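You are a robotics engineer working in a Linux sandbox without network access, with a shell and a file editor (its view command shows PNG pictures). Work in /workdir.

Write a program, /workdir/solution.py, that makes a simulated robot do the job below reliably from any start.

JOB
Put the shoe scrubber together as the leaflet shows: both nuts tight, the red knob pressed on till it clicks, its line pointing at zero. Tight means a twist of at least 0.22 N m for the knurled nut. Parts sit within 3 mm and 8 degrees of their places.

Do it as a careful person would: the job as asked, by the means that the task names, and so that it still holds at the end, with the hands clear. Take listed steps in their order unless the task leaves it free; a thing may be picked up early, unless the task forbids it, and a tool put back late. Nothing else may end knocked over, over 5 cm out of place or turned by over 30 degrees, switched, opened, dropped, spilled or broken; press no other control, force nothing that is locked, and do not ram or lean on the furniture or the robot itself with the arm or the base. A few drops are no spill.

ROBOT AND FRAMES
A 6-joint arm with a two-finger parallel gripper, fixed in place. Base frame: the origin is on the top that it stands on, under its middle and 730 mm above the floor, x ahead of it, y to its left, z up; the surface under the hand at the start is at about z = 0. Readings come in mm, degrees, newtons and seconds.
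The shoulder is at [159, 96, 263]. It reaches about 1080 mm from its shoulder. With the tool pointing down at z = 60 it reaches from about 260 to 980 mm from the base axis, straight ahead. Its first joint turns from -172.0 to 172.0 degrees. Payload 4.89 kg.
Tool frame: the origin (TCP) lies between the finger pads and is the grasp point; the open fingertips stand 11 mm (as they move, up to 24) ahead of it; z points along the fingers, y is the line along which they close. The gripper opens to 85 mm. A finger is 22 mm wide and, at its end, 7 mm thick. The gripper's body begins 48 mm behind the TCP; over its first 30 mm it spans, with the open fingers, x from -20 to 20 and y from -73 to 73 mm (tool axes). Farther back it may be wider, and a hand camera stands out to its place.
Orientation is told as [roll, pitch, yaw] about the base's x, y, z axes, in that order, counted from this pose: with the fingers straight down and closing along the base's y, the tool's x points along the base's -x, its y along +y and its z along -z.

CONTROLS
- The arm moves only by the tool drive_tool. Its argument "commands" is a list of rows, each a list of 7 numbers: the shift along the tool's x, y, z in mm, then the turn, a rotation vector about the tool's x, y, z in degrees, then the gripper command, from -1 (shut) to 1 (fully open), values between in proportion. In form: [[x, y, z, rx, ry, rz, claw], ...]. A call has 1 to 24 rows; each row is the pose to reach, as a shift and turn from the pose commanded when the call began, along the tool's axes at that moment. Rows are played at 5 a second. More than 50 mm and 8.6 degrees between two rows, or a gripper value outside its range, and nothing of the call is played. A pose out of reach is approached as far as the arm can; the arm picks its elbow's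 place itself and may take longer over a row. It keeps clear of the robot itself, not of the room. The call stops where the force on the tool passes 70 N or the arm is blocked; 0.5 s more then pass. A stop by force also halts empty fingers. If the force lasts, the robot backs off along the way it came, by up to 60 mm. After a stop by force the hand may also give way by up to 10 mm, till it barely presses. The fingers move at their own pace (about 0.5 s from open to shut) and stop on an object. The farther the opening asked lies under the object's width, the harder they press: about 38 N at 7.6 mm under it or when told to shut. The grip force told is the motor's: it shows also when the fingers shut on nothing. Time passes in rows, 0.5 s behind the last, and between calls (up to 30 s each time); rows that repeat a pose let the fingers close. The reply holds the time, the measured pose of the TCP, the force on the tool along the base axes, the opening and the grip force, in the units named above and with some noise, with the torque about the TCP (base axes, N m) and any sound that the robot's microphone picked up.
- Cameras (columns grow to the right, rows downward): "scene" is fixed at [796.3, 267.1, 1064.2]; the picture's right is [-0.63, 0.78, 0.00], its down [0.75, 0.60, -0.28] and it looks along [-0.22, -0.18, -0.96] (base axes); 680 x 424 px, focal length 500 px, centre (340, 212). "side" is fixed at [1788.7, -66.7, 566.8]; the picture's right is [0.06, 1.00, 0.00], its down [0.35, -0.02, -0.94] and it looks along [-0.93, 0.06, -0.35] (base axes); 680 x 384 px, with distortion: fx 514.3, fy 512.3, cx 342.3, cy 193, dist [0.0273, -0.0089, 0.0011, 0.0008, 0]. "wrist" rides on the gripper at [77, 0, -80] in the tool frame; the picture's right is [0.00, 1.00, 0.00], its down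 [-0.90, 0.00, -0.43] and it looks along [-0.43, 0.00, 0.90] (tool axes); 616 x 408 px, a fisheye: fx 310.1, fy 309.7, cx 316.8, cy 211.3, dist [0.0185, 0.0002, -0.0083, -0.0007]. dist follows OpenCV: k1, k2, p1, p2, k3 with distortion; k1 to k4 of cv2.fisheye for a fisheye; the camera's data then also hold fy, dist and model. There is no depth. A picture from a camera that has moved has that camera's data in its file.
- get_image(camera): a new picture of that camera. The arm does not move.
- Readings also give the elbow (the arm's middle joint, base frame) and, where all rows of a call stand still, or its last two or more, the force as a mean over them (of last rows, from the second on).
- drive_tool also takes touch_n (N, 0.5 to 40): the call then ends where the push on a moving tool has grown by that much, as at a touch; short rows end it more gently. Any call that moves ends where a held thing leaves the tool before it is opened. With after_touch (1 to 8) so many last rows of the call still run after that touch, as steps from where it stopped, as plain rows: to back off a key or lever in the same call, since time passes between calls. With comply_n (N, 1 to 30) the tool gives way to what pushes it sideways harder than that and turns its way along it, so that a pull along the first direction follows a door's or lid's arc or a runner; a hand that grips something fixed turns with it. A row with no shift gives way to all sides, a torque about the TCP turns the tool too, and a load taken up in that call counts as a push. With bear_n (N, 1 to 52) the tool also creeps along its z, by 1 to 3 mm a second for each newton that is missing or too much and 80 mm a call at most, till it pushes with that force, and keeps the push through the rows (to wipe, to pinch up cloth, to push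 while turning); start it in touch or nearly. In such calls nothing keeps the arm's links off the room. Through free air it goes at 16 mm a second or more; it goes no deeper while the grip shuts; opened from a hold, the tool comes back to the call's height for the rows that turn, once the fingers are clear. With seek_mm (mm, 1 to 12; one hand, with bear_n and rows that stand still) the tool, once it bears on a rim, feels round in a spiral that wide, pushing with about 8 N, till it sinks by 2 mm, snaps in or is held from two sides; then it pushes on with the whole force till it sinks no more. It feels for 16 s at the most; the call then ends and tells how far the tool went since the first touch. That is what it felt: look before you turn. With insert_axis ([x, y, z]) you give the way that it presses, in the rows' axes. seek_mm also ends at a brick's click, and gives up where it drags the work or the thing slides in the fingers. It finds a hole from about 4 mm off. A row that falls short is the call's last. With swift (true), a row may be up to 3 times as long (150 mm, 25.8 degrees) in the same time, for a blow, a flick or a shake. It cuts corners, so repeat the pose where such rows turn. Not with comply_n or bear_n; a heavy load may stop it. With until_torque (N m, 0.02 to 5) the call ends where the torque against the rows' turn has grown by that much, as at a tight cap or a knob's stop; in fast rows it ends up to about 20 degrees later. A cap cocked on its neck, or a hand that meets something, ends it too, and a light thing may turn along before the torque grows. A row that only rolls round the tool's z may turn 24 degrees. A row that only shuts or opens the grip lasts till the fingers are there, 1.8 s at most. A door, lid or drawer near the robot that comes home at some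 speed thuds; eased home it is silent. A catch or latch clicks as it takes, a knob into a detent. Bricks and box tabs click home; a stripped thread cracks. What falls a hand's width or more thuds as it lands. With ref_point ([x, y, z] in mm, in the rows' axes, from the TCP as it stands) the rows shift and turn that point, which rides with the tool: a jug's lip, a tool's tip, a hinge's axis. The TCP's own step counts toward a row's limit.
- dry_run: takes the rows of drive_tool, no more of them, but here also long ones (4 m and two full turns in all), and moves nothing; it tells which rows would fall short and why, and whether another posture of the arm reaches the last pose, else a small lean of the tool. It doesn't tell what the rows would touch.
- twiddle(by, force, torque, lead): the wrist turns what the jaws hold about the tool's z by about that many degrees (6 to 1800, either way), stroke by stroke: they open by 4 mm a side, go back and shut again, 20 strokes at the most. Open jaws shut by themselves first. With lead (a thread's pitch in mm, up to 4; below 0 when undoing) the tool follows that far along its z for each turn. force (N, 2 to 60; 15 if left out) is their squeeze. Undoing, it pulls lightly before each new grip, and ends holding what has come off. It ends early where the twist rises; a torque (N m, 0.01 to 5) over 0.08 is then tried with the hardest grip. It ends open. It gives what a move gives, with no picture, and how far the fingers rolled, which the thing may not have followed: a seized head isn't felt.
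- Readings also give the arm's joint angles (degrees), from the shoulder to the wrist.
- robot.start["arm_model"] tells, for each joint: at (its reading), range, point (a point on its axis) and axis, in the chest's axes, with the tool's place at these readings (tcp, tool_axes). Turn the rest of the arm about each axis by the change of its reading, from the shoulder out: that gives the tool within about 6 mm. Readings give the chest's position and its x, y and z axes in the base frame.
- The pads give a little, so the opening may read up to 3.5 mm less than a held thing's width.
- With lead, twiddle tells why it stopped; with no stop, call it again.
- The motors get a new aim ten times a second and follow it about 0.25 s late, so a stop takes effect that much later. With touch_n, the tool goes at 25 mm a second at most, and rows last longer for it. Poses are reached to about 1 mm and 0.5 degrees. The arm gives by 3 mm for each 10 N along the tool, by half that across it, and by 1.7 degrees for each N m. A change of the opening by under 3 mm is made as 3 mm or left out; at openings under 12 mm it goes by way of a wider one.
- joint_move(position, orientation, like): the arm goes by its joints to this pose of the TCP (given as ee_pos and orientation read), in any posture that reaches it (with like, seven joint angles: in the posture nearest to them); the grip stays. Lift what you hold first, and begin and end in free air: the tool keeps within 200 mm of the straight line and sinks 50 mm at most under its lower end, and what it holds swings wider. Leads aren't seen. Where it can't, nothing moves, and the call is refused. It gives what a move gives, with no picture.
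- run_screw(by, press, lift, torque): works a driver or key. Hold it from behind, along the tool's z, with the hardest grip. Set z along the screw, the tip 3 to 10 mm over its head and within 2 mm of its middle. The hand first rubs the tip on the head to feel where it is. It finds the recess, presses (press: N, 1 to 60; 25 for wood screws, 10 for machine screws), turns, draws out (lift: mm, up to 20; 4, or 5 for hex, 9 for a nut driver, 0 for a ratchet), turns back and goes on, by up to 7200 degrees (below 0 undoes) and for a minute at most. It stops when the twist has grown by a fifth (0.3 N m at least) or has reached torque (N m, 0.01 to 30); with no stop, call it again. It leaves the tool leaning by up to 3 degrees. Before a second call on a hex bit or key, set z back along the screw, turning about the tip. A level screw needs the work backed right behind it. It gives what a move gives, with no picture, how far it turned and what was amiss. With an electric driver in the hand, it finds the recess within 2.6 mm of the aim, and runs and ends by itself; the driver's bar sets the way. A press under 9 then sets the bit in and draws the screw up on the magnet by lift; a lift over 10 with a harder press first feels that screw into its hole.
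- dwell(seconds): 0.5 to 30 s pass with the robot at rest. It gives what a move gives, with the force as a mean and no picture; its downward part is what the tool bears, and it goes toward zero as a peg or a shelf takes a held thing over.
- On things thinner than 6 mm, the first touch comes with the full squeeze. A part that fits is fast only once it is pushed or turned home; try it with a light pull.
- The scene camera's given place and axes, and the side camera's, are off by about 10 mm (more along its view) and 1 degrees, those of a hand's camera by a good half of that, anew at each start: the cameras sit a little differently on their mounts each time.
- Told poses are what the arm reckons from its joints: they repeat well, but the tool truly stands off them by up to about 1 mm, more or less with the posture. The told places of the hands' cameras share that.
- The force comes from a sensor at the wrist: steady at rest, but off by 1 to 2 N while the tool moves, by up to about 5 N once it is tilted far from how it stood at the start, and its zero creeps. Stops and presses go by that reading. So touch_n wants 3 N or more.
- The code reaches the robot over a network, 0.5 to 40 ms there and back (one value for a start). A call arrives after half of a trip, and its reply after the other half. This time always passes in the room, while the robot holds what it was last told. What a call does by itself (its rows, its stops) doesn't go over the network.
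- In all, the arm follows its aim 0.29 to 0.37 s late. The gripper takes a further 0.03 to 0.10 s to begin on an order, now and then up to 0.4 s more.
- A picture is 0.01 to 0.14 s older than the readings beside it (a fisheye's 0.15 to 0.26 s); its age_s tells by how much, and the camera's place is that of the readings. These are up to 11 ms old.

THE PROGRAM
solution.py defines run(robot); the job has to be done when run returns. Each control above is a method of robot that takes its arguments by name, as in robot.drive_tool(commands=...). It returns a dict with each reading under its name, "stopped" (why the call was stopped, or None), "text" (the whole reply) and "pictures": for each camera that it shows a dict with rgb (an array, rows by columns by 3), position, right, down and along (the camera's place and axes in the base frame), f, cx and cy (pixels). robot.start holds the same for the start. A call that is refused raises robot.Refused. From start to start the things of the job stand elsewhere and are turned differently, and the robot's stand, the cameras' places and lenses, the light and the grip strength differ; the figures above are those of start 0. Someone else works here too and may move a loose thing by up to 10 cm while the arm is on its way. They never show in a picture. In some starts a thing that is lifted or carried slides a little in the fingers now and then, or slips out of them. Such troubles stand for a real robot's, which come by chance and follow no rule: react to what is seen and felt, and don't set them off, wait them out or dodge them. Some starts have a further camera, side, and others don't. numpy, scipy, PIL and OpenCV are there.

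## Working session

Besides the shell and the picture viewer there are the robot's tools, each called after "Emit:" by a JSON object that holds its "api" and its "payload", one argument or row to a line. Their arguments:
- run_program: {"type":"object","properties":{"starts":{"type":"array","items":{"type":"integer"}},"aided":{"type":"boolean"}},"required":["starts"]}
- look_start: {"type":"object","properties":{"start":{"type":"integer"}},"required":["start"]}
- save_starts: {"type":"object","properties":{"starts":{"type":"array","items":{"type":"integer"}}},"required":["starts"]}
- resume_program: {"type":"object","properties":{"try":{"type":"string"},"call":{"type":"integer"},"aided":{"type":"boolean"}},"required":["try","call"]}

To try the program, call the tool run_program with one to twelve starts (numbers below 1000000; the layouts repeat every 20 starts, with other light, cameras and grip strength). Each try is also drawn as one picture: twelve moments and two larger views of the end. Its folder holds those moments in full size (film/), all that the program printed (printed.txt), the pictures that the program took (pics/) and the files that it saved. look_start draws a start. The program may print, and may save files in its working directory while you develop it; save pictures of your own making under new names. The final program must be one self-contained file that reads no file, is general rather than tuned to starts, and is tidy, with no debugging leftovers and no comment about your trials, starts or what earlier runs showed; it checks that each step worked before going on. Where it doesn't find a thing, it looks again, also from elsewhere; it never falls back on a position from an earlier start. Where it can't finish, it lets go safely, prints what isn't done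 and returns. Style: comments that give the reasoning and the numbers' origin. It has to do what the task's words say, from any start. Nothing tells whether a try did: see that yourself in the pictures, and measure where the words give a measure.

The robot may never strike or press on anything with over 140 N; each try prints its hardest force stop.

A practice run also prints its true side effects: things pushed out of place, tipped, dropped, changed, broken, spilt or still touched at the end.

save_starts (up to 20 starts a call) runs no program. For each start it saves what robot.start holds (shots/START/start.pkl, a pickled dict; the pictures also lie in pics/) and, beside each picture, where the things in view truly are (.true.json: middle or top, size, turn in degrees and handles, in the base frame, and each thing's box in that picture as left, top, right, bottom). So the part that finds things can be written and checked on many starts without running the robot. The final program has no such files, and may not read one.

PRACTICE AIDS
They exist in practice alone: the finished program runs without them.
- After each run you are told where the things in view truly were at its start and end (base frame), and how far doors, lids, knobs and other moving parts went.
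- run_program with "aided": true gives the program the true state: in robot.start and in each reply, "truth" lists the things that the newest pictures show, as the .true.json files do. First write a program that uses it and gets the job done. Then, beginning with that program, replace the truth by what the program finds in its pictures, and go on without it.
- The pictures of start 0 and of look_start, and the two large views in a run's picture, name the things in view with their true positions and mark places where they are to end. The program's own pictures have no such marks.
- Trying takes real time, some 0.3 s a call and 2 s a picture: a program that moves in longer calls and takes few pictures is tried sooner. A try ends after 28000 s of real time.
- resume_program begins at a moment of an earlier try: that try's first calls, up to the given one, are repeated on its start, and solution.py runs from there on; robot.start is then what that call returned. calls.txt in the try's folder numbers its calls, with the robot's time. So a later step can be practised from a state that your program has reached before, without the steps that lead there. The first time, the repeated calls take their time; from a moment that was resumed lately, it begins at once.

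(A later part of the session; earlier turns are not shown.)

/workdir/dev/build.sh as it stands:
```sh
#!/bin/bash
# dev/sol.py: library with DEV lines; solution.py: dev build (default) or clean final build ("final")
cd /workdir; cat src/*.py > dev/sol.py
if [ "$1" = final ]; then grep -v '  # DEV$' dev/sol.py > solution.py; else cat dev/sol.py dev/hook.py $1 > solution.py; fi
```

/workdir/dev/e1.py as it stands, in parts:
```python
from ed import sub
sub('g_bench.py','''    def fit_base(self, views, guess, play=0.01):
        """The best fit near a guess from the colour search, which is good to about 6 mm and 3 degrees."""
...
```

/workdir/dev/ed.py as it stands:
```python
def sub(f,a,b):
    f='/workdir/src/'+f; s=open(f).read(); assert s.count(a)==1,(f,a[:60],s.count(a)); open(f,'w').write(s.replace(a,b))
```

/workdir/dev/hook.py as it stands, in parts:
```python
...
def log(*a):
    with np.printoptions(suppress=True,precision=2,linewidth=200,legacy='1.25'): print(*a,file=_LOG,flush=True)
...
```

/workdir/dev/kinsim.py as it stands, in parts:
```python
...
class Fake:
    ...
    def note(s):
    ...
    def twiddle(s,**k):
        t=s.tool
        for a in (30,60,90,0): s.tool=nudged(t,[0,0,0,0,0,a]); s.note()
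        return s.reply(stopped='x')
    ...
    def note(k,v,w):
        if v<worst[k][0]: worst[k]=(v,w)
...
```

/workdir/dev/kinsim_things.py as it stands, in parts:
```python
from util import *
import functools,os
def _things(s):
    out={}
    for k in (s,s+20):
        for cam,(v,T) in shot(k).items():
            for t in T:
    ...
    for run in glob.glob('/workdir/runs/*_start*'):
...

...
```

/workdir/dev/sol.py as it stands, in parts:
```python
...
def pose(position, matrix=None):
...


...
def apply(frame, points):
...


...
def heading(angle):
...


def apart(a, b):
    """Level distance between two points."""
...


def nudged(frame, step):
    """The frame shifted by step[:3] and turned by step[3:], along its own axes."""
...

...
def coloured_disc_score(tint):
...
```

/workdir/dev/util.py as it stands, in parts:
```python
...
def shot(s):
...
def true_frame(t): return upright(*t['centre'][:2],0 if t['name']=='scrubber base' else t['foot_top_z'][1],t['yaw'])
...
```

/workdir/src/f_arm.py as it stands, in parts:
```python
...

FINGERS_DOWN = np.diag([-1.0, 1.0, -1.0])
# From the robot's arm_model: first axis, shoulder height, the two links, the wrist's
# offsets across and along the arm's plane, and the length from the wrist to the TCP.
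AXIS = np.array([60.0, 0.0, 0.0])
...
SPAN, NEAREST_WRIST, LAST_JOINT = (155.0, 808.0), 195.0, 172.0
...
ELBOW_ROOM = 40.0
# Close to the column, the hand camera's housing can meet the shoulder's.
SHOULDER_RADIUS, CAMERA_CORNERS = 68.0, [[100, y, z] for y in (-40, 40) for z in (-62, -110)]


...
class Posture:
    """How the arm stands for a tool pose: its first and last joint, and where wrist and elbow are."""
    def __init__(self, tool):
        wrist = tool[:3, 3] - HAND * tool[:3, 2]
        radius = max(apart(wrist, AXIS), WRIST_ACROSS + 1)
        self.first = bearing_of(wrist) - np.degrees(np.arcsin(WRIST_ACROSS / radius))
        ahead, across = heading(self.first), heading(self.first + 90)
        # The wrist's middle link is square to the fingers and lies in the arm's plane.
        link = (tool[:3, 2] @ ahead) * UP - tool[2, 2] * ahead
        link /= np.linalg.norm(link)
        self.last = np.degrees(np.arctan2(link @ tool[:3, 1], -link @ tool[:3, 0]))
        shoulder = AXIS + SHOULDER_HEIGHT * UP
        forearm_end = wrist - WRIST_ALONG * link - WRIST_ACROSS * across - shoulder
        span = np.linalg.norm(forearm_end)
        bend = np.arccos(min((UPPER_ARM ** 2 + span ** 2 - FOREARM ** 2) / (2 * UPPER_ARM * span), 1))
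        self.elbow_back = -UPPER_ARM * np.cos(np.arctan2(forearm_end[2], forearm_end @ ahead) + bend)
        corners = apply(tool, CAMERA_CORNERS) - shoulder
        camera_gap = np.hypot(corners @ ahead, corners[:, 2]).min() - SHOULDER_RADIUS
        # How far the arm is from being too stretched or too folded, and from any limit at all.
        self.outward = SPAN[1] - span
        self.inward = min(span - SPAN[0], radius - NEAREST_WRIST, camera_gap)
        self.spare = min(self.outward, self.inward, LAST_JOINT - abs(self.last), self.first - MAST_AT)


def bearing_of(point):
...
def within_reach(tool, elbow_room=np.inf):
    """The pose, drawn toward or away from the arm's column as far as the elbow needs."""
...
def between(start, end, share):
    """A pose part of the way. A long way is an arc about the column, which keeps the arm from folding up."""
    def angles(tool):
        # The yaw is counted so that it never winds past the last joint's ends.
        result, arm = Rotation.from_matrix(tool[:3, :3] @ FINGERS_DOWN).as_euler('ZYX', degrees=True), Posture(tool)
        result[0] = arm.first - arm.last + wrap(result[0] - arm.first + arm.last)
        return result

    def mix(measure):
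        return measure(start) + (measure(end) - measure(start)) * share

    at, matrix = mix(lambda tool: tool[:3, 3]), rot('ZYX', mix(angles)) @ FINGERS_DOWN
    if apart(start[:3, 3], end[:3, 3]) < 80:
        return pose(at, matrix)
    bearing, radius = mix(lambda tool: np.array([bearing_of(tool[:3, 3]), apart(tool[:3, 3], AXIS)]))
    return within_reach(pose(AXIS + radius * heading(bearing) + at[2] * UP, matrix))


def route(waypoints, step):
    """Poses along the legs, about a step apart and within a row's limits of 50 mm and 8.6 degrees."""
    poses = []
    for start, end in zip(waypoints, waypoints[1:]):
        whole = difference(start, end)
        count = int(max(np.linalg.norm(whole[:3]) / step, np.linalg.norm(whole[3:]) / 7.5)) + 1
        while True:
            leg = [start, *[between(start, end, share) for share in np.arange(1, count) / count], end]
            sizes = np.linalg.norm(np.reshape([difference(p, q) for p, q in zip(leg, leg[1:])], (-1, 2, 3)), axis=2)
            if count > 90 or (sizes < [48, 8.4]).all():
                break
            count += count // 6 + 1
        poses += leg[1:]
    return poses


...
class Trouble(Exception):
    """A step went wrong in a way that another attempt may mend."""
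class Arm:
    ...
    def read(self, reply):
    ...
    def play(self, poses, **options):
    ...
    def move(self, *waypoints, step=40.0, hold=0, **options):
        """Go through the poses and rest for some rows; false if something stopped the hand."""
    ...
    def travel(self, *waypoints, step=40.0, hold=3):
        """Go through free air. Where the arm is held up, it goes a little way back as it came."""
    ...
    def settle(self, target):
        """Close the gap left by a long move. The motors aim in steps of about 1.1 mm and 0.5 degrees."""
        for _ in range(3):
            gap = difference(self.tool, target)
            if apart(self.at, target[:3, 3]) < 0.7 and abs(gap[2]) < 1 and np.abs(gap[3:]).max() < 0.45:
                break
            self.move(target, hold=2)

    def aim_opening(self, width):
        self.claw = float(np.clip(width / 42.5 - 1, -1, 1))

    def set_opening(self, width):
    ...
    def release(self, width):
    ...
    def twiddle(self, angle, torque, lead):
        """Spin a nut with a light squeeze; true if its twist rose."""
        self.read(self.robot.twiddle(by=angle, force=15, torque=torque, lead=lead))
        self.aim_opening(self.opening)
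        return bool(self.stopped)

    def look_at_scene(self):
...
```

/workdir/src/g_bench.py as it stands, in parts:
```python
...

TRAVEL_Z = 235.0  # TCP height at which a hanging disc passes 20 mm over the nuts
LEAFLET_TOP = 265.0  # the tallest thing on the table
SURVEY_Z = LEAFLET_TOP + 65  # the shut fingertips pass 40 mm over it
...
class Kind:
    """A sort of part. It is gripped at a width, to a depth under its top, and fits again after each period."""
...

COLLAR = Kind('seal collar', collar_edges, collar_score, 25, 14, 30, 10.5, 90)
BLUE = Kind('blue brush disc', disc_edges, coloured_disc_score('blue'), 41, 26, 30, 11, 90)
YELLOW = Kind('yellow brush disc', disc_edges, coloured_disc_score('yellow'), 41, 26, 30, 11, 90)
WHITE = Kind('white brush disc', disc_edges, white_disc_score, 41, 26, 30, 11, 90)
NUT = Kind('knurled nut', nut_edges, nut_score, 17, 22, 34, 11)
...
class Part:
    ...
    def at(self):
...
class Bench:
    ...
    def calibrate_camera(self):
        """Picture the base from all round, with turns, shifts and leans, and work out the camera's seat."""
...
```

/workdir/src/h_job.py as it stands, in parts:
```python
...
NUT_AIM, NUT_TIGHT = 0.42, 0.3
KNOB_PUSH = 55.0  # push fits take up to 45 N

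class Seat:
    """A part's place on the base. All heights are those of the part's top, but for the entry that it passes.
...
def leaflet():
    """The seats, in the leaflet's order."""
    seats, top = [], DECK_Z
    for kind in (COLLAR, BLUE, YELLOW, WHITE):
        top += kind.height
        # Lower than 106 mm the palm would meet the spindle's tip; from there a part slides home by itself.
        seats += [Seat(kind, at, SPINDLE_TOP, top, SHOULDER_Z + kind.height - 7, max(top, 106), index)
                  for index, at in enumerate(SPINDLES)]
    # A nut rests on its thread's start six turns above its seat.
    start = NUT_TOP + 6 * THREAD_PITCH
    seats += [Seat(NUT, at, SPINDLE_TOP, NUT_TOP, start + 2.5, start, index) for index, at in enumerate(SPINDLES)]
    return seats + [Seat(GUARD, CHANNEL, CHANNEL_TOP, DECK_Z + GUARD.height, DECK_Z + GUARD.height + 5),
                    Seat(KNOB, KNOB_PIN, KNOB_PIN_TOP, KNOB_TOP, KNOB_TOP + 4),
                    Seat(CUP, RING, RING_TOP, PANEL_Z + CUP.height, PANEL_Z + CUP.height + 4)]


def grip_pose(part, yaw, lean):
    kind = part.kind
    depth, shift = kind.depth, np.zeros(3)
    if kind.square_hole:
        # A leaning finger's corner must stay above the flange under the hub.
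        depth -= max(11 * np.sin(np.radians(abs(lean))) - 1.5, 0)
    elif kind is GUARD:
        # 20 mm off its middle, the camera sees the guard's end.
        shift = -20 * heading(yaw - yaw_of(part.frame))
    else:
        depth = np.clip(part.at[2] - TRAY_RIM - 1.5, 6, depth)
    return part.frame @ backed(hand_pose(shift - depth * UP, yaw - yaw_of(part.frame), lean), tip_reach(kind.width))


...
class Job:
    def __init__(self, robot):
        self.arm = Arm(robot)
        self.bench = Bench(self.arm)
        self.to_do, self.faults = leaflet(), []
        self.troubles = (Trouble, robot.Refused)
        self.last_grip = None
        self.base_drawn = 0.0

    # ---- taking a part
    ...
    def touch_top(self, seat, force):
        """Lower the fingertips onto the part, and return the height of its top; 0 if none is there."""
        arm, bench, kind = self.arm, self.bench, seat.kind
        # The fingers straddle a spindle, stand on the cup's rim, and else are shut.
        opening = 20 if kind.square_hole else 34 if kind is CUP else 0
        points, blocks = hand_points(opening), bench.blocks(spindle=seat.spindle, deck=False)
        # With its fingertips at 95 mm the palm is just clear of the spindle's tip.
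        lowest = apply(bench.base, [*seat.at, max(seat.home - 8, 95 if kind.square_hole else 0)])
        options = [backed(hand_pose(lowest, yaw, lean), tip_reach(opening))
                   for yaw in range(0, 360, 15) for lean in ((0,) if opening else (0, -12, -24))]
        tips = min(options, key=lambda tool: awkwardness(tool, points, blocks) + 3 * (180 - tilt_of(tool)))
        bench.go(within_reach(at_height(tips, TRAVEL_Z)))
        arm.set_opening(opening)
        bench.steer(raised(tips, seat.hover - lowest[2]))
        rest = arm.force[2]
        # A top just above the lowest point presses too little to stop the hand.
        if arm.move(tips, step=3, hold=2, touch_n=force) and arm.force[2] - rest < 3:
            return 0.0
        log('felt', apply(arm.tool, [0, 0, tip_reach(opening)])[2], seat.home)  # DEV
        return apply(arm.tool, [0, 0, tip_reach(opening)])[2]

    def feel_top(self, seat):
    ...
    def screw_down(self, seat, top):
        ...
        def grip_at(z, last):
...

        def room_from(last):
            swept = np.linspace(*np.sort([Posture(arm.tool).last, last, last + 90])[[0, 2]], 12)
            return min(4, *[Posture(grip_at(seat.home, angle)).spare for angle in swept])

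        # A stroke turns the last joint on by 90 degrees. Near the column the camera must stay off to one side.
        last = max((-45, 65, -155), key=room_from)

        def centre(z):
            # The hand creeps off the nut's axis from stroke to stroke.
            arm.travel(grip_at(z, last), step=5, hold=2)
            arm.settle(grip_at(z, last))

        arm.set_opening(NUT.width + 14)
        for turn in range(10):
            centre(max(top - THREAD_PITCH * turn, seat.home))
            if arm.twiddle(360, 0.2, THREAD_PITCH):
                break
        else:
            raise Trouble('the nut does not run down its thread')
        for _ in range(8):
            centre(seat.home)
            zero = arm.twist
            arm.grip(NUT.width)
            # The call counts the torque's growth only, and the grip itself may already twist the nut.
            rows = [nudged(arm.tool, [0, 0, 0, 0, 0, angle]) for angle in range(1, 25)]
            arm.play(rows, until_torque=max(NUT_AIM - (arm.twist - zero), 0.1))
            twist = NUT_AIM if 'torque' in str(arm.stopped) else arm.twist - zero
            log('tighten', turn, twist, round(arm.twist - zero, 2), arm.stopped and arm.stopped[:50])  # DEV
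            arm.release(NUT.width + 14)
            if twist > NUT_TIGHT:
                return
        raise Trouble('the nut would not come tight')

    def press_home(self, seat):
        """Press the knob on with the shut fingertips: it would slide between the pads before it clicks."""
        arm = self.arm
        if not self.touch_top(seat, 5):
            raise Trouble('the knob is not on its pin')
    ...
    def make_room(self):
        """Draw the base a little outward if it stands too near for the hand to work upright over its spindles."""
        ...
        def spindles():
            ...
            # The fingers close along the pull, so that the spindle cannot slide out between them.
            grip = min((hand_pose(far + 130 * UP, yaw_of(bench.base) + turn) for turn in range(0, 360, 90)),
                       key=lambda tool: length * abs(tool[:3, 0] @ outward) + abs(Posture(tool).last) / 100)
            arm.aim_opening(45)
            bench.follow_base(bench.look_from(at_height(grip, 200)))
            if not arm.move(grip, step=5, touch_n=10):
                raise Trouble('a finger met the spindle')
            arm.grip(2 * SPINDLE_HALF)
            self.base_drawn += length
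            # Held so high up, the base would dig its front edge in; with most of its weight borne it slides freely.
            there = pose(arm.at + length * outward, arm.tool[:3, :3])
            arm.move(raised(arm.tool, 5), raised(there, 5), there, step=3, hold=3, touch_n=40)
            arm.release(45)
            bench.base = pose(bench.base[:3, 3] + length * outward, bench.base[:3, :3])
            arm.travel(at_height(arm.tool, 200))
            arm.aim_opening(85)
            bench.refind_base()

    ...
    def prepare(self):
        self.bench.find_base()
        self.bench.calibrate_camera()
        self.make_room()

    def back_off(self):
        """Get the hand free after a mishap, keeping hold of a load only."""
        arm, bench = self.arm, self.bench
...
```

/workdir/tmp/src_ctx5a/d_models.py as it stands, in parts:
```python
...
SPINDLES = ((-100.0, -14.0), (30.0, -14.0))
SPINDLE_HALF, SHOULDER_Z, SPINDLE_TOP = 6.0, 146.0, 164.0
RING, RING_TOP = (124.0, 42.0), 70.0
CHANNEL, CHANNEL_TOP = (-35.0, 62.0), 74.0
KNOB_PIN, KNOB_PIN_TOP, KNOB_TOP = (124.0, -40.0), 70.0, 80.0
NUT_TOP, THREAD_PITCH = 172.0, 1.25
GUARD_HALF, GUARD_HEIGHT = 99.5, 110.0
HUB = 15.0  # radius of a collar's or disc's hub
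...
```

```bash
cd /workdir/dev; cp -r ../src ../tmp/src_ctx6a; cat > e2.py <<'E'
from ed import sub
sub('f_arm.py','''# Close to the column, the hand camera's housing can meet the shoulder's.
SHOULDER_RADIUS, CAMERA_CORNERS = 68.0, [[100, y, z] for y in (-40, 40) for z in (-62, -110)]
''','''# Close to the column, the robot keeps these corners of the hand camera and of the gripper out of its shoulder.
SHOULDER_RADIUS = 72.0
HAND_CORNERS = [[x, side * y, z] for side in (-1, 1)
                for x, y, z in ((100, 40, -62), (100, 40, -110), (0, 92, -30), (0, 92, -80))]
''')
sub('f_arm.py','''        corners = apply(tool, CAMERA_CORNERS) - shoulder
        camera_gap = np.hypot''','''        corners = apply(tool, HAND_CORNERS) - shoulder
        shoulder_gap = np.hypot''')
sub('f_arm.py','radius - NEAREST_WRIST, camera_gap)','radius - NEAREST_WRIST, shoulder_gap)')
sub('f_arm.py','''    if apart(start[:3, 3], end[:3, 3]) < 80:
        return pose(at, matrix)
''','''    if apart(start[:3, 3], end[:3, 3]) < 80:
        # Above the work there is room to swerve, where a turn would swing the hand into the shoulder.
        return within_reach(pose(at, matrix)) if at[2] > TRAVEL_Z - 15 else pose(at, matrix)
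''')
sub('f_arm.py','''FINGERS_DOWN = np.diag([-1.0, 1.0, -1.0])
''','''FINGERS_DOWN = np.diag([-1.0, 1.0, -1.0])
TRAVEL_Z = 235.0  # TCP height at which a hanging disc passes 20 mm over the nuts
''')
sub('g_bench.py','''TRAVEL_Z = 235.0  # TCP height at which a hanging disc passes 20 mm over the nuts
''','')
sub('f_arm.py','''        """Spin a nut with a light squeeze; true if its twist rose."""
        self.read(self.robot.twiddle(by=angle, force=15, torque=torque, lead=lead))
        self.aim_opening(self.opening)
        return bool(self.stopped)
''','''        """Spin a nut with a light squeeze, and return how far the fingers rolled."""
        reply = self.robot.twiddle(by=angle, force=15, torque=torque, lead=lead)
        self.read(reply)
        self.aim_opening(self.opening)
        return abs(reply.get('fingers rolled', 0.0))
''')
sub('g_bench.py','25, 14, 30, 10.5, 90)','25, 14, 30, 9.5, 90)')
for c in ("coloured_disc_score('blue')","coloured_disc_score('yellow')","white_disc_score"):
    sub('g_bench.py',c+', 41, 26, 30, 11, 90)',c+', 41, 26, 30, 10.5, 90)')
sub('g_bench.py','''COLLAR = Kind(''','''# A hub is gripped to 2 mm above the flange under it.
COLLAR = Kind(''')
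sub('h_job.py','''np.radians(abs(lean))) - 1.5, 0)''','''np.radians(abs(lean))) - 0.5, 0)''')
sub('h_job.py','''        # Lower than 106 mm the palm would meet the spindle's tip; from there a part slides home by itself.
        seats += [Seat(kind, at, SPINDLE_TOP, top, SHOULDER_Z + kind.height - 7, max(top, 106), index)
''','''        # At 104 mm the palm would meet the spindle's tip, so a part is let go at 112 and slides home by itself.
        seats += [Seat(kind, at, SPINDLE_TOP, top, SHOULDER_Z + kind.height - 7, max(top, 112), index)
''')
sub('h_job.py','''        rest = arm.force[2]
        # A top just above the lowest point presses too little to stop the hand.
        if arm.move(tips, step=3, hold=2, touch_n=force) and arm.force[2] - rest < 3:
            return 0.0
''','''        rest = arm.force[2]
        # A top just above the lowest point presses too little to stop the hand.
        if arm.move(tips, step=3, hold=2, touch_n=force) and arm.force[2] - rest < 3:
            if arm.at[2] > tips[2, 3] + 4:
                raise Trouble(f'the hand cannot get down to the {kind.name}')
            return 0.0
''')
sub('h_job.py','''        def room_from(last):
            swept = np.linspace(*np.sort([Posture(arm.tool).last, last, last + 90])[[0, 2]], 12)
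            return min(4, *[Posture(grip_at(seat.home, angle)).spare for angle in swept])

        # A stroke turns the last joint on by 90 degrees. Near the column the camera must stay off to one side.
        last = max((-45, 65, -155), key=room_from)

        def centre(z):
            # The hand creeps off the nut's axis from stroke to stroke.
            arm.travel(grip_at(z, last), step=5, hold=2)
            arm.settle(grip_at(z, last))

        arm.set_opening(NUT.width + 14)
        for turn in range(10):
            centre(max(top - THREAD_PITCH * turn, seat.home))
            if arm.twiddle(360, 0.2, THREAD_PITCH):
                break
        else:
            raise Trouble('the nut does not run down its thread')
        for _ in range(8):
            centre(seat.home)
            zero = arm.twist
            arm.grip(NUT.width)
            # The call counts the torque's growth only, and the grip itself may already twist the nut.
            rows = [nudged(arm.tool, [0, 0, 0, 0, 0, angle]) for angle in range(1, 25)]
            arm.play(rows, until_torque=max(NUT_AIM - (arm.twist - zero), 0.1))
            twist = NUT_AIM if 'torque' in str(arm.stopped) else arm.twist - zero
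            log('tighten', turn, twist, round(arm.twist - zero, 2), arm.stopped and arm.stopped[:50])  # DEV
            arm.release(NUT.width + 14)
            if twist > NUT_TIGHT:
                return
        raise Trouble('the nut would not come tight')
''','''        def room_from(last):
            swept = np.linspace(*np.sort([Posture(arm.tool).last, last, last + STROKE])[[0, 2]], 24)
            return min(1, *[Posture(grip_at(seat.home, angle)).spare for angle in swept])

        # Near the column the last joint has room only toward its ends, with the camera turned outward.
        last = max((-45, -168, 168 - STROKE), key=room_from)
        turned = 0.0

        def centre():
            # The hand creeps off the nut's axis from stroke to stroke.
            grip = grip_at(max(top - THREAD_PITCH * turned / 360, seat.home), last)
            arm.travel(grip, step=5, hold=2)
            arm.settle(grip)

        arm.set_opening(NUT.width + 14)
        # Spinning stops when the twist rises, or at once where the wrist has no room for its long strokes.
        for _ in range(NUT_TURNS + 2):
            centre()
            turned += arm.twiddle(360, 0.2, THREAD_PITCH)
            if arm.stopped:
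                break
        arm.set_opening(NUT.width + 14)
        for _ in range(int((360 * (NUT_TURNS + 3) - turned) / STROKE)):
            centre()
            zero = arm.twist
            arm.grip(NUT.width)
            # The call counts the torque's growth only, and the grip itself may already twist the nut.
            rows = [nudged(arm.tool, [0, 0, 0, 0, 0, angle]) for angle in range(2, STROKE + 1, 2)]
            arm.play(rows, until_torque=max(NUT_AIM - (arm.twist - zero), 0.1))
            twist = NUT_AIM if 'torque' in str(arm.stopped) else arm.twist - zero
            turned += STROKE
            log('tighten', turned, twist, round(arm.twist - zero, 2), arm.stopped and arm.stopped[:50])  # DEV
            arm.release(NUT.width + 14)
            if twist > NUT_TIGHT:
                return
        raise Trouble('the nut would not come tight')
''')
sub('h_job.py','''KNOB_PUSH = 55.0''','''STROKE = 44  # of the wrist on a nut; there is room for that even close to the arm's column
KNOB_PUSH = 55.0''')
sub('d_models.py','''NUT_TOP, THREAD_PITCH = 172.0, 1.25
''','''NUT_TOP, THREAD_PITCH, NUT_TURNS = 172.0, 1.25, 6
''')
sub('h_job.py','''    # A nut rests on its thread's start six turns above its seat.
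    start = NUT_TOP + 6 * THREAD_PITCH
''','''    # A nut rests on its thread's start.
    start = NUT_TOP + NUT_TURNS * THREAD_PITCH
''')
sub('h_job.py','''        while True:
            near, far = spindles()
            outward = heading(bearing_of(near))
            # A thing counts as in its place within 50 mm, so the shifts stay under that in all.
            length = min(NEAREST_WRIST + 14 - apart(near, AXIS), 45 - self.base_drawn)
            if length < 4:
                return
''','''        for _ in range(3):
            near, far = spindles()
            outward = heading(bearing_of(near))
            # At 216 mm the gripper's sides clear the shoulder. A thing counts as in its place within 50 mm.
            length = min(216 - apart(near, AXIS), 46 - apart(bench.base[:3, 3], self.base_found_at))
            if length < 5:
                return
''')
sub('h_job.py','''            self.base_drawn += length
''','')
sub('h_job.py','''        self.base_drawn = 0.0
''','''        self.base_found_at = None
''')
sub('h_job.py','''        self.bench.calibrate_camera()
        self.make_room()
''','''        self.bench.calibrate_camera()
        if self.base_found_at is None:
            self.base_found_at = self.bench.base[:3, 3]
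        self.make_room()
''')
E
python e2.py; ./build.sh; cat kinsim.py; python - <<'E'
from util import *
for s in range(20):
    T=shot(s)['scene'][1]; B=[t for t in T if t['name']=='scrubber base']
    if B: f=true_frame(B[0]); print(s,[round(apart(apply(f,[*a,0]),AXIS)) for a in (*SPINDLES,RING,KNOB_PIN,CHANNEL)],end='; ')
E
```

```text
# kinematic dry run of the whole job on true layouts; reports clearances to leaflet, clutter, parts, window, mast
from util import *
import sol, types, collections
sol.log=lambda *a:None; sol.TRUTH=lambda *a:''
from kinsim_things import things
def stack():
    f=sys._getframe(); o=[]
    while f and len(o)<2:
        if 'sol' in f.f_code.co_filename and f.f_code.co_name not in('play','move','travel','go','look_from','persist','steer','go_up'): o.insert(0,f.f_code.co_name)
        f=f.f_back
    return o
class Fake:
    class Refused(Exception): pass
    def __init__(s,n):
        s.start=pickle.load(open(f'/workdir/shots/{n}/start.pkl','rb')); s.tool=pose(s.start['ee_pos'],rot('xyz',s.start['orientation'])@FINGERS_DOWN); s.w=85; s.trace=[]; s.rows=0; s.slow=True; s.size=0; s.fast=(1e9,''); s.gentle=(1e9,''); s.calls=0
    def reply(s,**k):
        return dict(ee_pos=s.tool[:3,3],orientation=Rotation.from_matrix(s.tool[:3,:3]@FINGERS_DOWN).as_euler('xyz',degrees=True),width=s.w,force=[0,0,0],wrist_torque=[0,0,0],**{'stopped':None,**k})
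    def drive_tool(s,commands,**o):
        s.calls+=1; t0=s.tool; assert len(commands)<=24
        for r in commands:
            t=nudged(t0,r[:6]); d=difference(s.tool,t); assert np.linalg.norm(d[:3])<50 and np.linalg.norm(d[3:])<8.6,d
            w=(r[6]+1)*42.5; k=s.job.to_do[0].kind if s.job.to_do else CUP
            s.w=w if w>0 else (12 if s.job.bench.stacks[0]==DECK_Z and abs(t[2,3]-133)<6 else k.width)
            s.slow=bool(o); s.size=np.linalg.norm(d[:3]); s.tool=t; s.note(); s.rows+=1
        return s.reply(stopped='torque' if o.get('touch_n')==5 or 'until_torque' in o else None,heard='snap' if len(commands)==3 and abs(commands[0][2]-2)<.3 else '')
    def note(s):
        b=s.job.bench; import sys
        if b.base is not None:
            P=apply(s.tool,hand_points(s.w)); B=[Block(b.base,DECK_Z,0,BASE_HALF),Block(b.base@upright(*CHANNEL,0),DECK_Z+110 if b.guard_in else 74,2 if b.guard_in else 8,(100,0))]
            for at,top in zip(SPINDLES,b.stacks):
                f=b.base@upright(*at,0); B+=[Block(f,164,8.5),Block(f,top-12,41),Block(f,top,15)]
            c=min(k.distance(P).min() for k in B); w='/'.join(stack())+f':{13-len(s.job.to_do)}'
            if s.size>16 and not s.slow and c<s.fast[0]: s.fast=(c,w)
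            if 'steer' in sys._getframe().f_back.f_back.f_back.f_back.f_code.co_name and c<s.gentle[0]: s.gentle=(c,w)
        s.trace.append((s.tool,s.w,b.load and (b.load.kind,b.load.held),list(s.left),'/'.join(stack()),len(s.job.to_do)))
    def twiddle(s,**k):
        t=s.tool
        for a in (30,60,90,0): s.tool=nudged(t,[0,0,0,0,0,a]); s.note()
        return s.reply(stopped='x')
    def dry_run(s,commands): return {'text':'' if all(reachable(nudged(s.tool,r[:6]),-2) for r in commands) else 'fall short'}
    def get_image(s,camera): return {'pictures':{camera:s.start['pictures'][camera]}}
def sim(n):
    L=n%20; T=things(L); K={k.name:k for k in KINDS}; base=[true_frame([t for t in T if t['name']=='scrubber base'][0])]
    if YAW is not None: base[0]=base[0]@upright(0,0,0,YAW)
    r=Fake(n); r.left=[Part(K[t['name']],true_frame(t)) for t in T if t['name'] in K]; assert len(r.left)==13,len(r.left)
    job=r.job=Job(r); bench=job.bench
    sol.fit_edges=lambda views,model,frame,*a,**k:Fit(frame,1,100); sol.square_turn=sol.line_turn=lambda *a:0; sol.edges_as_seen=lambda *a:None
    sol.calibrate=lambda v:(np.zeros(6),999); sol.search_base=lambda *a:(1,base[0] if bench.base is None else bench.base)
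    def survey(spot,floor):
        for a in(-45,45): bench.look_down_on(spot,a)
        seen=[p for p in r.left if apart(p.at,spot)<240]; bench.loose=seen+[p for p in bench.loose if p not in seen]; return seen
    bench.survey=survey
    class L2(sol._Load):
        def __init__(s,part,view): super().__init__(part,view); r.left[:]=[p for p in r.left if p is not part]
    sol.Load=L2
    job.assemble(); job.stand_clear()
    worst=collections.defaultdict(lambda:(1e9,''))
    def note(k,v,w):
        if v<worst[k][0]: worst[k]=(v,w)
    leaf=[t for t in T if 'leaflet' in t['name']]; other=[t for t in T if t['name'] not in K and not any(w in t['name'] for w in('leaflet','tray','base'))]
    for tool,w,load,left,where,todo in r.trace:
        where=f'{where}:{13-todo}'; P=hand_points(w)
        if load:
            k,held=load; P=np.vstack([P,apply(held,np.linspace([-99,0,-110],[99,0,-110],15) if k is GUARD else circle(k.radius,-k.height,0,16)[:,:3])])
        for t in leaf: 
            q=apply(inverse(upright(*t['centre'][:2],0,t['yaw']))@tool,P); side=np.maximum(np.abs(q[:,0])-210,0)
            d=np.max([(-(q[:,1]+96)*265+q[:,2]*130)/295,((q[:,1]-96)*265+q[:,2]*40)/268,q[:,2]-265],0)
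            note('leaf',np.where(side>0,np.hypot(side,np.maximum(d,0)),d).min(),where)
        for t in other:
            z=t.get('size') or [260,260,2*t['centre'][2]]
            note('clutter',clearance(tool,P,[Block(upright(*t['centre'][:2],0,t.get('yaw',0)),t['centre'][2]+z[2]/2,0,(z[0]/2,z[1]/2))]),where+t['name'])
        far=[p.block() for p in left if apart(p.at,tool[:3,3])>(30 if p.kind is not GUARD else 40)]
        if far: note('parts',clearance(tool,P,far),where)
        a=Posture(tool); note('reach',a.spare,where); note('j1',117+a.first,where)
        sh=AXIS+137*heading(a.first+90); el=sh-a.elbow_back*heading(a.first); arm=np.linspace(sh,el,12)
        note('mast',min(apart(p,AXIS+[-140,-170,0]) for p in arm)-60-20,where)
        if L in(3,6,11,16): note('window',(arm[:,0]-AXIS[0]).min()+177,where)
        if L in(0,1,4,5,8,19): note('window',252-((arm-AXIS)@heading(141)).max(),where)
    print(n,'rows',r.rows,'calls',r.calls,'FAST %.0f %s'%r.fast,'SLOW %.0f %s'%r.gentle,'|','' if leaf else 'NOLEAF',' | '.join(f'{k} {v:.0f}'+(f' {w}' if v<{'reach':0,'parts':8}.get(k,30) else '') for k,(v,w) in worst.items()),flush=True)
sol._Load=sol.Load; sol.ATTEMPTS=2
for a in sys.argv[1:]:
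    n=int(a.split(':')[0]); YAW=int(a.split(':')[1]) if ':' in a else None; print(a,end=' ')
    try: sim(n)
    except Exception as e:
        import traceback; print(n,'EXC',traceback.format_exc()[-160:].replace(chr(10),' '))
0 [464, 537, 566, 620, 437]; 1 [620, 548, 458, 535, 520]; 2 [507, 580, 607, 662, 480]; 3 [650, 544, 517, 456, 643]; 4 [496, 595, 646, 687, 498]; 5 [646, 522, 460, 425, 611]; 6 [582, 654, 677, 735, 554]; 7 [629, 520, 411, 467, 536]; 8 [521, 578, 590, 653, 479]; 9 [306, 297, 275, 348, 219]; 10 [519, 585, 605, 664, 485]; 11 [681, 587, 575, 507, 686]; 12 [570, 501, 522, 443, 599]; 13 [520, 485, 536, 454, 572]; 14 [538, 505, 556, 474, 591]; 15 [488, 557, 582, 639, 457]; 16 [598, 726, 812, 823, 652]; 17 [508, 500, 569, 490, 576]; 18 [168, 293, 398, 382, 260]; 19 [522, 570, 666, 599, 614]; 
```

```bash
cd /workdir/dev; python - <<'E'
s=open('kinsim.py').read()
s=s.replace("""        for a in (30,60,90,0): s.tool=nudged(t,[0,0,0,0,0,a]); s.note()
        return s.reply(stopped='x')""","""        return s.reply(stopped='x',**{'fingers rolled':2160})""")
open('kinsim.py','w').write(s)
E
(python kinsim.py 18 9 2 12 18:45 18:135 18:180 > ../tmp/k2.txt &  python kinsim.py 0 7 13 16 18:90 18:225 18:270 > ../tmp/k3.txt; wait); cut -c1-260 ../tmp/k2.txt ../tmp/k3.txt
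```

```text
18 18 rows 2716 calls 274 FAST 14 prepare/make_room:0 SLOW 9 attempt/look_at_seat:1 |  leaf 31 | clutter 50 | parts 18 | reach 1 | j1 9 bring/take:11 | mast 151
9 9 rows 2462 calls 263 FAST 28 press_home/touch_top:11 SLOW 9 attempt/look_at_seat:1 |  leaf 98 | parts 20 | reach 9 | j1 27 find/look_down_on:11 | mast 139
2 2 rows 2384 calls 254 FAST 26 press_home/touch_top:11 SLOW 10 attempt/look_at_seat:1 |  leaf 69 | clutter 49 | parts 19 | reach 5 | j1 26 find/look_down_on:11 | mast 194
12 12 rows 2427 calls 256 FAST 30 press_home/touch_top:11 SLOW 9 attempt/look_at_seat:2 |  leaf 111 | parts 17 | reach 5 | j1 15 bring/take:11 | mast 158
18:45 18 rows 2607 calls 271 FAST 14 prepare/make_room:0 SLOW 9 attempt/look_at_seat:0 |  leaf 63 | clutter 50 | parts 18 | reach 2 | j1 15 bring/take:11 | mast 160
18:135 18 rows 2498 calls 263 FAST 29 press_home/touch_top:11 SLOW 9 attempt/look_at_seat:1 |  leaf 88 | clutter 50 | parts 20 | reach 3 | j1 15 bring/take:11 | mast 131
18:180 18 rows 2575 calls 266 FAST 29 press_home/touch_top:11 SLOW -4 attempt/look_at_seat:12 |  leaf 88 | clutter 50 | parts 20 | reach -9 bring/carry:11 | j1 20 find/look_down_on:11 | mast 149
0 0 rows 2432 calls 258 FAST 22 press_home/touch_top:11 SLOW 10 attempt/look_at_seat:5 |  leaf 12 assemble/rise:0 | clutter 46 | parts 19 | reach 9 | j1 71 | mast 167 | window 107
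7 7 rows 2462 calls 259 FAST 22 press_home/touch_top:11 SLOW 9 attempt/look_at_seat:3 |  leaf 107 | parts 10 | reach 4 | j1 8 assemble/rise:0 | mast 135
13 13 rows 2392 calls 255 FAST 21 press_home/touch_top:11 SLOW 9 attempt/look_at_seat:3 |  leaf 81 | parts 17 | reach 5 | j1 25 find/look_down_on:11 | mast 190
16 16 rows 2541 calls 262 FAST 22 press_home/touch_top:11 SLOW 9 attempt/look_at_seat:3 |  leaf 82 | clutter 47 | parts 20 | reach 5 | j1 126 | mast 109 | window 33
18:90 18 rows 2540 calls 262 FAST 28 bring/take:0 SLOW 9 attempt/look_at_seat:1 |  leaf 88 | clutter 49 | parts 18 | reach 3 | j1 15 bring/take:11 | mast 149
18:225 18 EXC                                        ^^^^^^^^^^^^^^^^^^^^^^^^^^^^^^^^^^^^^^^^^^^^^^^^^^^^^^ AssertionError: [-129.25   -3.38   -0.      0.      0.     -0.  ] 
18:270 18 rows 2557 calls 264 FAST 28 bring/take:0 SLOW -1 press_home/touch_top:11 |  leaf 82 | clutter 50 | parts 18 | reach 5 | j1 10 bring/take:11 | mast 154
```

```bash
cd /workdir; dev/build.sh; rm -rf runs/00[5-9]* runs/01[0-7]*/*.pkl 2>/dev/null; df -h . | tail -1
```

```text
/dev/vda        252G  8.3G   73G  11% /
```

Emit:
{"api": "run_program", "payload": {
  "starts": [118,138,158,169],
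  "aided": true
}}

```text
start 118: the program ran to its end; ended at 1715 s after 781 calls; force stops 2, the hardest at 131 N; side effects: none; picture: runs/027_start118/film.png
truly, at the start (base frame, mm): scrubber base middle [324.0, 39.0, 82.0], turned -8.0 degrees; seal collar middle [317.0, -190.0, 11.0], turned -80.0 degrees; blue brush disc middle [346.0, 460.0, 17.0], turned -79.0 degrees; yellow brush disc middle [243.0, 355.0, 17.0], turned -99.0 degrees; white brush disc middle [413.0, -207.0, 17.0], turned -70.0 degrees; seal collar middle [242.0, -190.0, 11.0], turned -105.0 degrees; blue brush disc middle [413.0, -313.0, 17.0], turned -105.0 degrees; yellow brush disc middle [345.0, 354.0, 17.0], turned -86.0 degrees; white brush disc middle [244.0, 461.0, 17.0], turned -113.0 degrees; splash guard middle [437.0, 406.0, 59.0], turned -91.0 degrees; soap cup middle [317.0, -333.0, 27.0], turned -90.0 degrees; knurled nut middle [317.0, -262.0, 15.0], turned -90.0 degrees; knurled nut middle [242.0, -262.0, 15.0], turned -90.0 degrees; speed knob middle [102.0, -310.0, 10.0], turned 165.0 degrees; shoe scrubber leaflet middle [650.0, 29.0, 133.0], turned -94.0 degrees; dark parts tray middle [335.0, -260.0, 6.0], turned -90.0 degrees
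truly, at the end (base frame, mm): scrubber base middle [362.0, 47.0, 82.0], turned -7.0 degrees; seal collar middle [261.0, 46.0, 65.0], turned -97.0 degrees; blue brush disc middle [390.0, 29.0, 85.0], turned -97.0 degrees; yellow brush disc middle [261.0, 46.0, 111.0], turned 172.0 degrees; white brush disc middle [261.0, 46.0, 137.0], turned -9.0 degrees; seal collar middle [390.0, 29.0, 65.0], turned -100.0 degrees; blue brush disc middle [261.0, 46.0, 85.0], turned -95.0 degrees; yellow brush disc middle [390.0, 29.0, 111.0], turned -96.0 degrees; white brush disc middle [390.0, 29.0, 137.0], turned 173.0 degrees; splash guard middle [336.0, 112.0, 113.0], turned 173.0 degrees; soap cup middle [491.0, 73.0, 81.0], turned 175.0 degrees; knurled nut middle [261.0, 46.0, 161.0], turned 56.0 degrees; knurled nut middle [390.0, 29.0, 161.0], turned -40.0 degrees; speed knob middle [480.0, -9.0, 70.0], turned -7.0 degrees; shoe scrubber leaflet middle [650.0, 29.0, 133.0], turned -94.0 degrees
Attempt 1: the seal collar is not where it was.
Attempt 1: the arm was held up on its way.
Attempt 1: the base is not where it was.
Attempt 1: the fingers shut to 0.0 mm instead of 32.
The shoe scrubber is put together.

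start 138: the program ran to its end; ended at 1568 s after 664 calls; force stops 0; side effects: none; picture: runs/027_start138/film.png
truly, at the start (base frame, mm): scrubber base middle [324.0, 39.0, 82.0], turned -8.0 degrees; seal collar middle [317.0, -190.0, 11.0], turned -80.0 degrees; blue brush disc middle [346.0, 460.0, 17.0], turned -79.0 degrees; yellow brush disc middle [243.0, 355.0, 17.0], turned -99.0 degrees; white brush disc middle [413.0, -207.0, 17.0], turned -70.0 degrees; seal collar middle [242.0, -190.0, 11.0], turned -105.0 degrees; blue brush disc middle [413.0, -313.0, 17.0], turned -105.0 degrees; yellow brush disc middle [345.0, 354.0, 17.0], turned -86.0 degrees; white brush disc middle [244.0, 461.0, 17.0], turned -113.0 degrees; splash guard middle [437.0, 406.0, 59.0], turned -91.0 degrees; soap cup middle [317.0, -333.0, 27.0], turned -90.0 degrees; knurled nut middle [317.0, -262.0, 15.0], turned -90.0 degrees; knurled nut middle [242.0, -262.0, 15.0], turned -90.0 degrees; speed knob middle [102.0, -309.0, 10.0], turned 166.0 degrees; shoe scrubber leaflet middle [650.0, 30.0, 133.0], turned -93.0 degrees; dark parts tray middle [335.0, -260.0, 6.0], turned -90.0 degrees
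truly, at the end (base frame, mm): scrubber base middle [364.0, 48.0, 82.0], turned -6.0 degrees; seal collar middle [264.0, 45.0, 65.0], turned -8.0 degrees; blue brush disc middle [393.0, 31.0, 85.0], turned -95.0 degrees; yellow brush disc middle [264.0, 45.0, 111.0], turned 174.0 degrees; white brush disc middle [264.0, 45.0, 137.0], turned -5.0 degrees; seal collar middle [393.0, 30.0, 65.0], turned -7.0 degrees; blue brush disc middle [263.0, 45.0, 85.0], turned -98.0 degrees; yellow brush disc middle [393.0, 30.0, 111.0], turned -95.0 degrees; white brush disc middle [393.0, 30.0, 137.0], turned 174.0 degrees; splash guard middle [336.0, 113.0, 113.0], turned 174.0 degrees; soap cup middle [318.0, -333.0, 27.0], turned -88.0 degrees; knurled nut middle [393.0, 31.0, 161.0], turned -59.0 degrees; knurled nut middle [264.0, 45.0, 161.0], turned 90.0 degrees; speed knob middle [483.0, -5.0, 70.0], turned -6.0 degrees; shoe scrubber leaflet middle [650.0, 30.0, 133.0], turned -93.0 degrees
Attempt 1: the arm was held up on its way.
Attempt 1: the white brush disc is not where it was.
Attempt 2: the arm was held up on its way.
Attempt 1: the soap cup would not go into its seat.
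Stopped, as the scrubber base was lost from sight. Not done: soap cup.

start 158: the program ran to its end; ended at 1583 s after 729 calls; force stops 0; side effects: none; picture: runs/027_start158/film.png
truly, at the start (base frame, mm): scrubber base middle [324.0, 39.0, 82.0], turned -8.0 degrees; seal collar middle [317.0, -190.0, 11.0], turned -80.0 degrees; blue brush disc middle [346.0, 460.0, 17.0], turned -79.0 degrees; yellow brush disc middle [243.0, 355.0, 17.0], turned -99.0 degrees; white brush disc middle [413.0, -207.0, 17.0], turned -70.0 degrees; seal collar middle [242.0, -190.0, 11.0], turned -105.0 degrees; blue brush disc middle [413.0, -313.0, 17.0], turned -105.0 degrees; yellow brush disc middle [345.0, 354.0, 17.0], turned -86.0 degrees; white brush disc middle [244.0, 461.0, 17.0], turned -113.0 degrees; splash guard middle [437.0, 406.0, 59.0], turned -91.0 degrees; soap cup middle [317.0, -333.0, 27.0], turned -90.0 degrees; knurled nut middle [317.0, -262.0, 15.0], turned -90.0 degrees; knurled nut middle [242.0, -262.0, 15.0], turned -90.0 degrees; speed knob middle [102.0, -310.0, 10.0], turned 165.0 degrees; shoe scrubber leaflet middle [650.0, 29.0, 133.0], turned -94.0 degrees; pink t-shirt middle [649.0, 413.0, 46.0], its own corners (two of the hem, then the upper outer ends) [[747.0, 371.0, 2.0], [715.0, 390.0, 2.0], [746.0, 453.0, 31.0], [744.0, 439.0, 4.0]], the middle of its top edge [590.0, 435.0, 79.0], 12% lying open
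truly, at the end (base frame, mm): scrubber base middle [364.0, 48.0, 82.0], turned -6.0 degrees; seal collar middle [393.0, 30.0, 65.0], turned -94.0 degrees; blue brush disc middle [392.0, 31.0, 85.0], turned -98.0 degrees; yellow brush disc middle [263.0, 44.0, 111.0], turned 173.0 degrees; white brush disc middle [263.0, 45.0, 137.0], turned -6.0 degrees; seal collar middle [263.0, 45.0, 65.0], turned -97.0 degrees; blue brush disc middle [263.0, 44.0, 85.0], turned -96.0 degrees; yellow brush disc middle [393.0, 30.0, 111.0], turned -97.0 degrees; white brush disc middle [393.0, 30.0, 137.0], turned 174.0 degrees; splash guard middle [336.0, 113.0, 113.0], turned 174.0 degrees; soap cup middle [492.0, 75.0, 81.0], turned 176.0 degrees; knurled nut middle [393.0, 30.0, 161.0], turned -63.0 degrees; knurled nut middle [263.0, 45.0, 161.0], turned 88.0 degrees; speed knob middle [483.0, -6.0, 70.0], turned -6.0 degrees; shoe scrubber leaflet middle [650.0, 29.0, 133.0], turned -94.0 degrees
Attempt 1: the arm was held up on its way.
The shoe scrubber is put together.

start 169: the program ran to its end; ended at 1071 s after 476 calls; force stops 0; side effects: none; picture: runs/027_start169/film.png
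truly, at the start (base frame, mm): scrubber base middle [337.0, 43.0, 82.0], turned 96.0 degrees; seal collar middle [328.0, -210.0, 11.0], turned -89.0 degrees; blue brush disc middle [321.0, 429.0, 17.0], turned -74.0 degrees; yellow brush disc middle [226.0, 316.0, 17.0], turned -94.0 degrees; white brush disc middle [420.0, -241.0, 17.0], turned -79.0 degrees; seal collar middle [254.0, -198.0, 11.0], turned -114.0 degrees; blue brush disc middle [404.0, -346.0, 17.0], turned -114.0 degrees; yellow brush disc middle [327.0, 323.0, 17.0], turned -81.0 degrees; white brush disc middle [219.0, 422.0, 17.0], turned -108.0 degrees; splash guard middle [416.0, 382.0, 59.0], turned -86.0 degrees; soap cup middle [306.0, -351.0, 27.0], turned -99.0 degrees; knurled nut middle [317.0, -281.0, 15.0], turned -99.0 degrees; knurled nut middle [221.0, -277.0, 15.0], turned -130.0 degrees; speed knob middle [230.0, -353.0, 14.0], turned -164.0 degrees; shoe scrubber leaflet middle [633.0, 0.0, 133.0], turned -82.0 degrees; dark parts tray middle [335.0, -282.0, 6.0], turned -99.0 degrees
truly, at the end (base frame, mm): scrubber base middle [336.0, 43.0, 82.0], turned 96.0 degrees; seal collar middle [347.0, 75.0, 65.0], turned -87.0 degrees; blue brush disc middle [347.0, 74.0, 85.0], turned -174.0 degrees; yellow brush disc middle [347.0, 75.0, 111.0], turned -177.0 degrees; white brush disc middle [360.0, -55.0, 137.0], turned -85.0 degrees; seal collar middle [360.0, -55.0, 65.0], turned -85.0 degrees; blue brush disc middle [360.0, -55.0, 85.0], turned -81.0 degrees; yellow brush disc middle [360.0, -55.0, 111.0], turned -174.0 degrees; white brush disc middle [347.0, 74.0, 137.0], turned -173.0 degrees; splash guard middle [278.0, 2.0, 113.0], turned -84.0 degrees; soap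 cup middle [282.0, 163.0, 81.0], turned -116.0 degrees; knurled nut middle [360.0, -55.0, 161.0], turned -79.0 degrees; knurled nut middle [347.0, 75.0, 161.0], turned -61.0 degrees; speed knob middle [364.0, 171.0, 70.0], turned 95.0 degrees; shoe scrubber leaflet middle [633.0, 0.0, 133.0], turned -82.0 degrees
The shoe scrubber is put together.
```

```bash
cd /workdir; cat > dev/lg.sh <<'E'
#!/bin/bash
# lg.sh run from to [width]
sed -n "$2,$3p" /workdir/runs/$1/log.txt | sed -E "s/'stops so far': '[^']*',? ?//; s/; the commanded pos[^{]*//; s/ \{\}//; s/'out of reach, approached as far as the arm can': //; s/the force on the tool changed by as much as was asked/touch/; s/stopped in //; s/\{'touch_n': ([0-9.]*)\}/tn\1/; s/ drive / /" | grep -v "^  seen\| dry every" | cut -c1-${4:-210}
E
chmod +x dev/lg.sh; for s in 118 138 158; do echo == $s; grep -n "TROUBLE\|passed its limit" runs/027_start$s/log.txt | cut -c1-230; done; grep -h twidd runs/027_start1[135]8/log.txt | cut -c1-260 | grep STOP
```

```text
== 118
148:TROUBLE the seal collar is not where it was
448:TROUBLE the arm was held up on its way
898:TROUBLE the base is not where it was
981:  #690 drive 4  t 1553.9 [101.8, -308.4, 43.9] [0.1, 0.2, -60.0] F [1.4, 1.76, 8.52] Tz 0.01 w 0.0 37.4 j -107.7 15.6 -47.8 STOP stopped in row 2: the force on the tool passed its limit at 131 N (the readings are from a {'stop
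982:TROUBLE the fingers shut to 0.0 mm instead of 32
983:  #691 drive 4  t 1554.5 [101.7, -309.4, 43.8] [-0.1, 0.0, -59.9] F [0.0, -2.0, 0.2] Tz 0.02 w 6.0 0.2 j -107.7 15.7 -47.8 STOP stopped in row 1: the force on the tool passed its limit at 73 N (the readings are from af {'stops
== 138
337:TROUBLE the arm was held up on its way
431:TROUBLE the white brush disc is not where it was
480:TROUBLE the arm was held up on its way
874:TROUBLE the soap cup would not go into its seat
== 158
410:TROUBLE the arm was held up on its way
  #364 twidd 0 {'by': 360, 'force': 15, 'torque': 0.2, 'lead': 1.25} t 692.7 [261.3, 45.3, 189.6] [0.1, -0.1, 100.0] F [4.8, 3.2, 0.6] Tz 0.02 w 33.2 46.4 j -27.8 -48.5 -127.8 STOP the arm has no room for the strokes {'fingers rolled': 40.0, 'strokes': 1}
  #601 twidd 0 {'by': 360, 'force': 15, 'torque': 0.2, 'lead': 1.25} t 1396.5 [390.3, 29.5, 184.1] [0.1, 0.0, 22.9] F [-0.02, 0.05, 0.54] Tz -0.01 w 49.2 0.1 j -18.8 -13.4 -41.8 STOP the twist at the wrist rose to the torque asked for {'fingers rolled': 1.0, '
  #392 twidd 0 {'by': 360, 'force': 15, 'torque': 0.2, 'lead': 1.25} t 962.6 [263.6, 44.4, 184.5] [-0.2, -0.2, 132.7] F [0.09, 0.13, -0.58] Tz -0.02 w 50.5 0.0 j -28.1 -47.3 -160.8 STOP the twist at the wrist rose to the torque asked for {'fingers rolled': 9.0
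  #451 twidd 0 {'by': 360, 'force': 15, 'torque': 0.2, 'lead': 1.25} t 1199.0 [392.9, 30.7, 184.0] [0.3, -0.1, 17.0] F [-0.05, 0.61, -0.28] Tz -0.02 w 49.3 0.1 j -18.6 -12.9 -35.6 STOP the twist at the wrist rose to the torque asked for {'fingers rolled': 9.0,
  #338 twidd 0 {'by': 360, 'force': 15, 'torque': 0.2, 'lead': 1.25} t 622.3 [263.4, 43.8, 192.0] [-0.2, -0.4, 53.6] F [-0.4, 0.6, -0.1] Tz 0.02 w 33.7 40.6 j -28.4 -48.6 -81.9 STOP the arm has no room for the strokes {'fingers rolled': 198.0, 'strokes': 6}
  #581 twidd 0 {'by': 360, 'force': 15, 'torque': 0.2, 'lead': 1.25} t 1331.8 [392.5, 30.2, 184.3] [0.0, 0.2, -98.5] F [-0.27, 0.62, -0.18] Tz -0.03 w 49.5 0.0 j -18.6 -13.0 79.9 STOP the twist at the wrist rose to the torque asked for {'fingers rolled': 314.0
```

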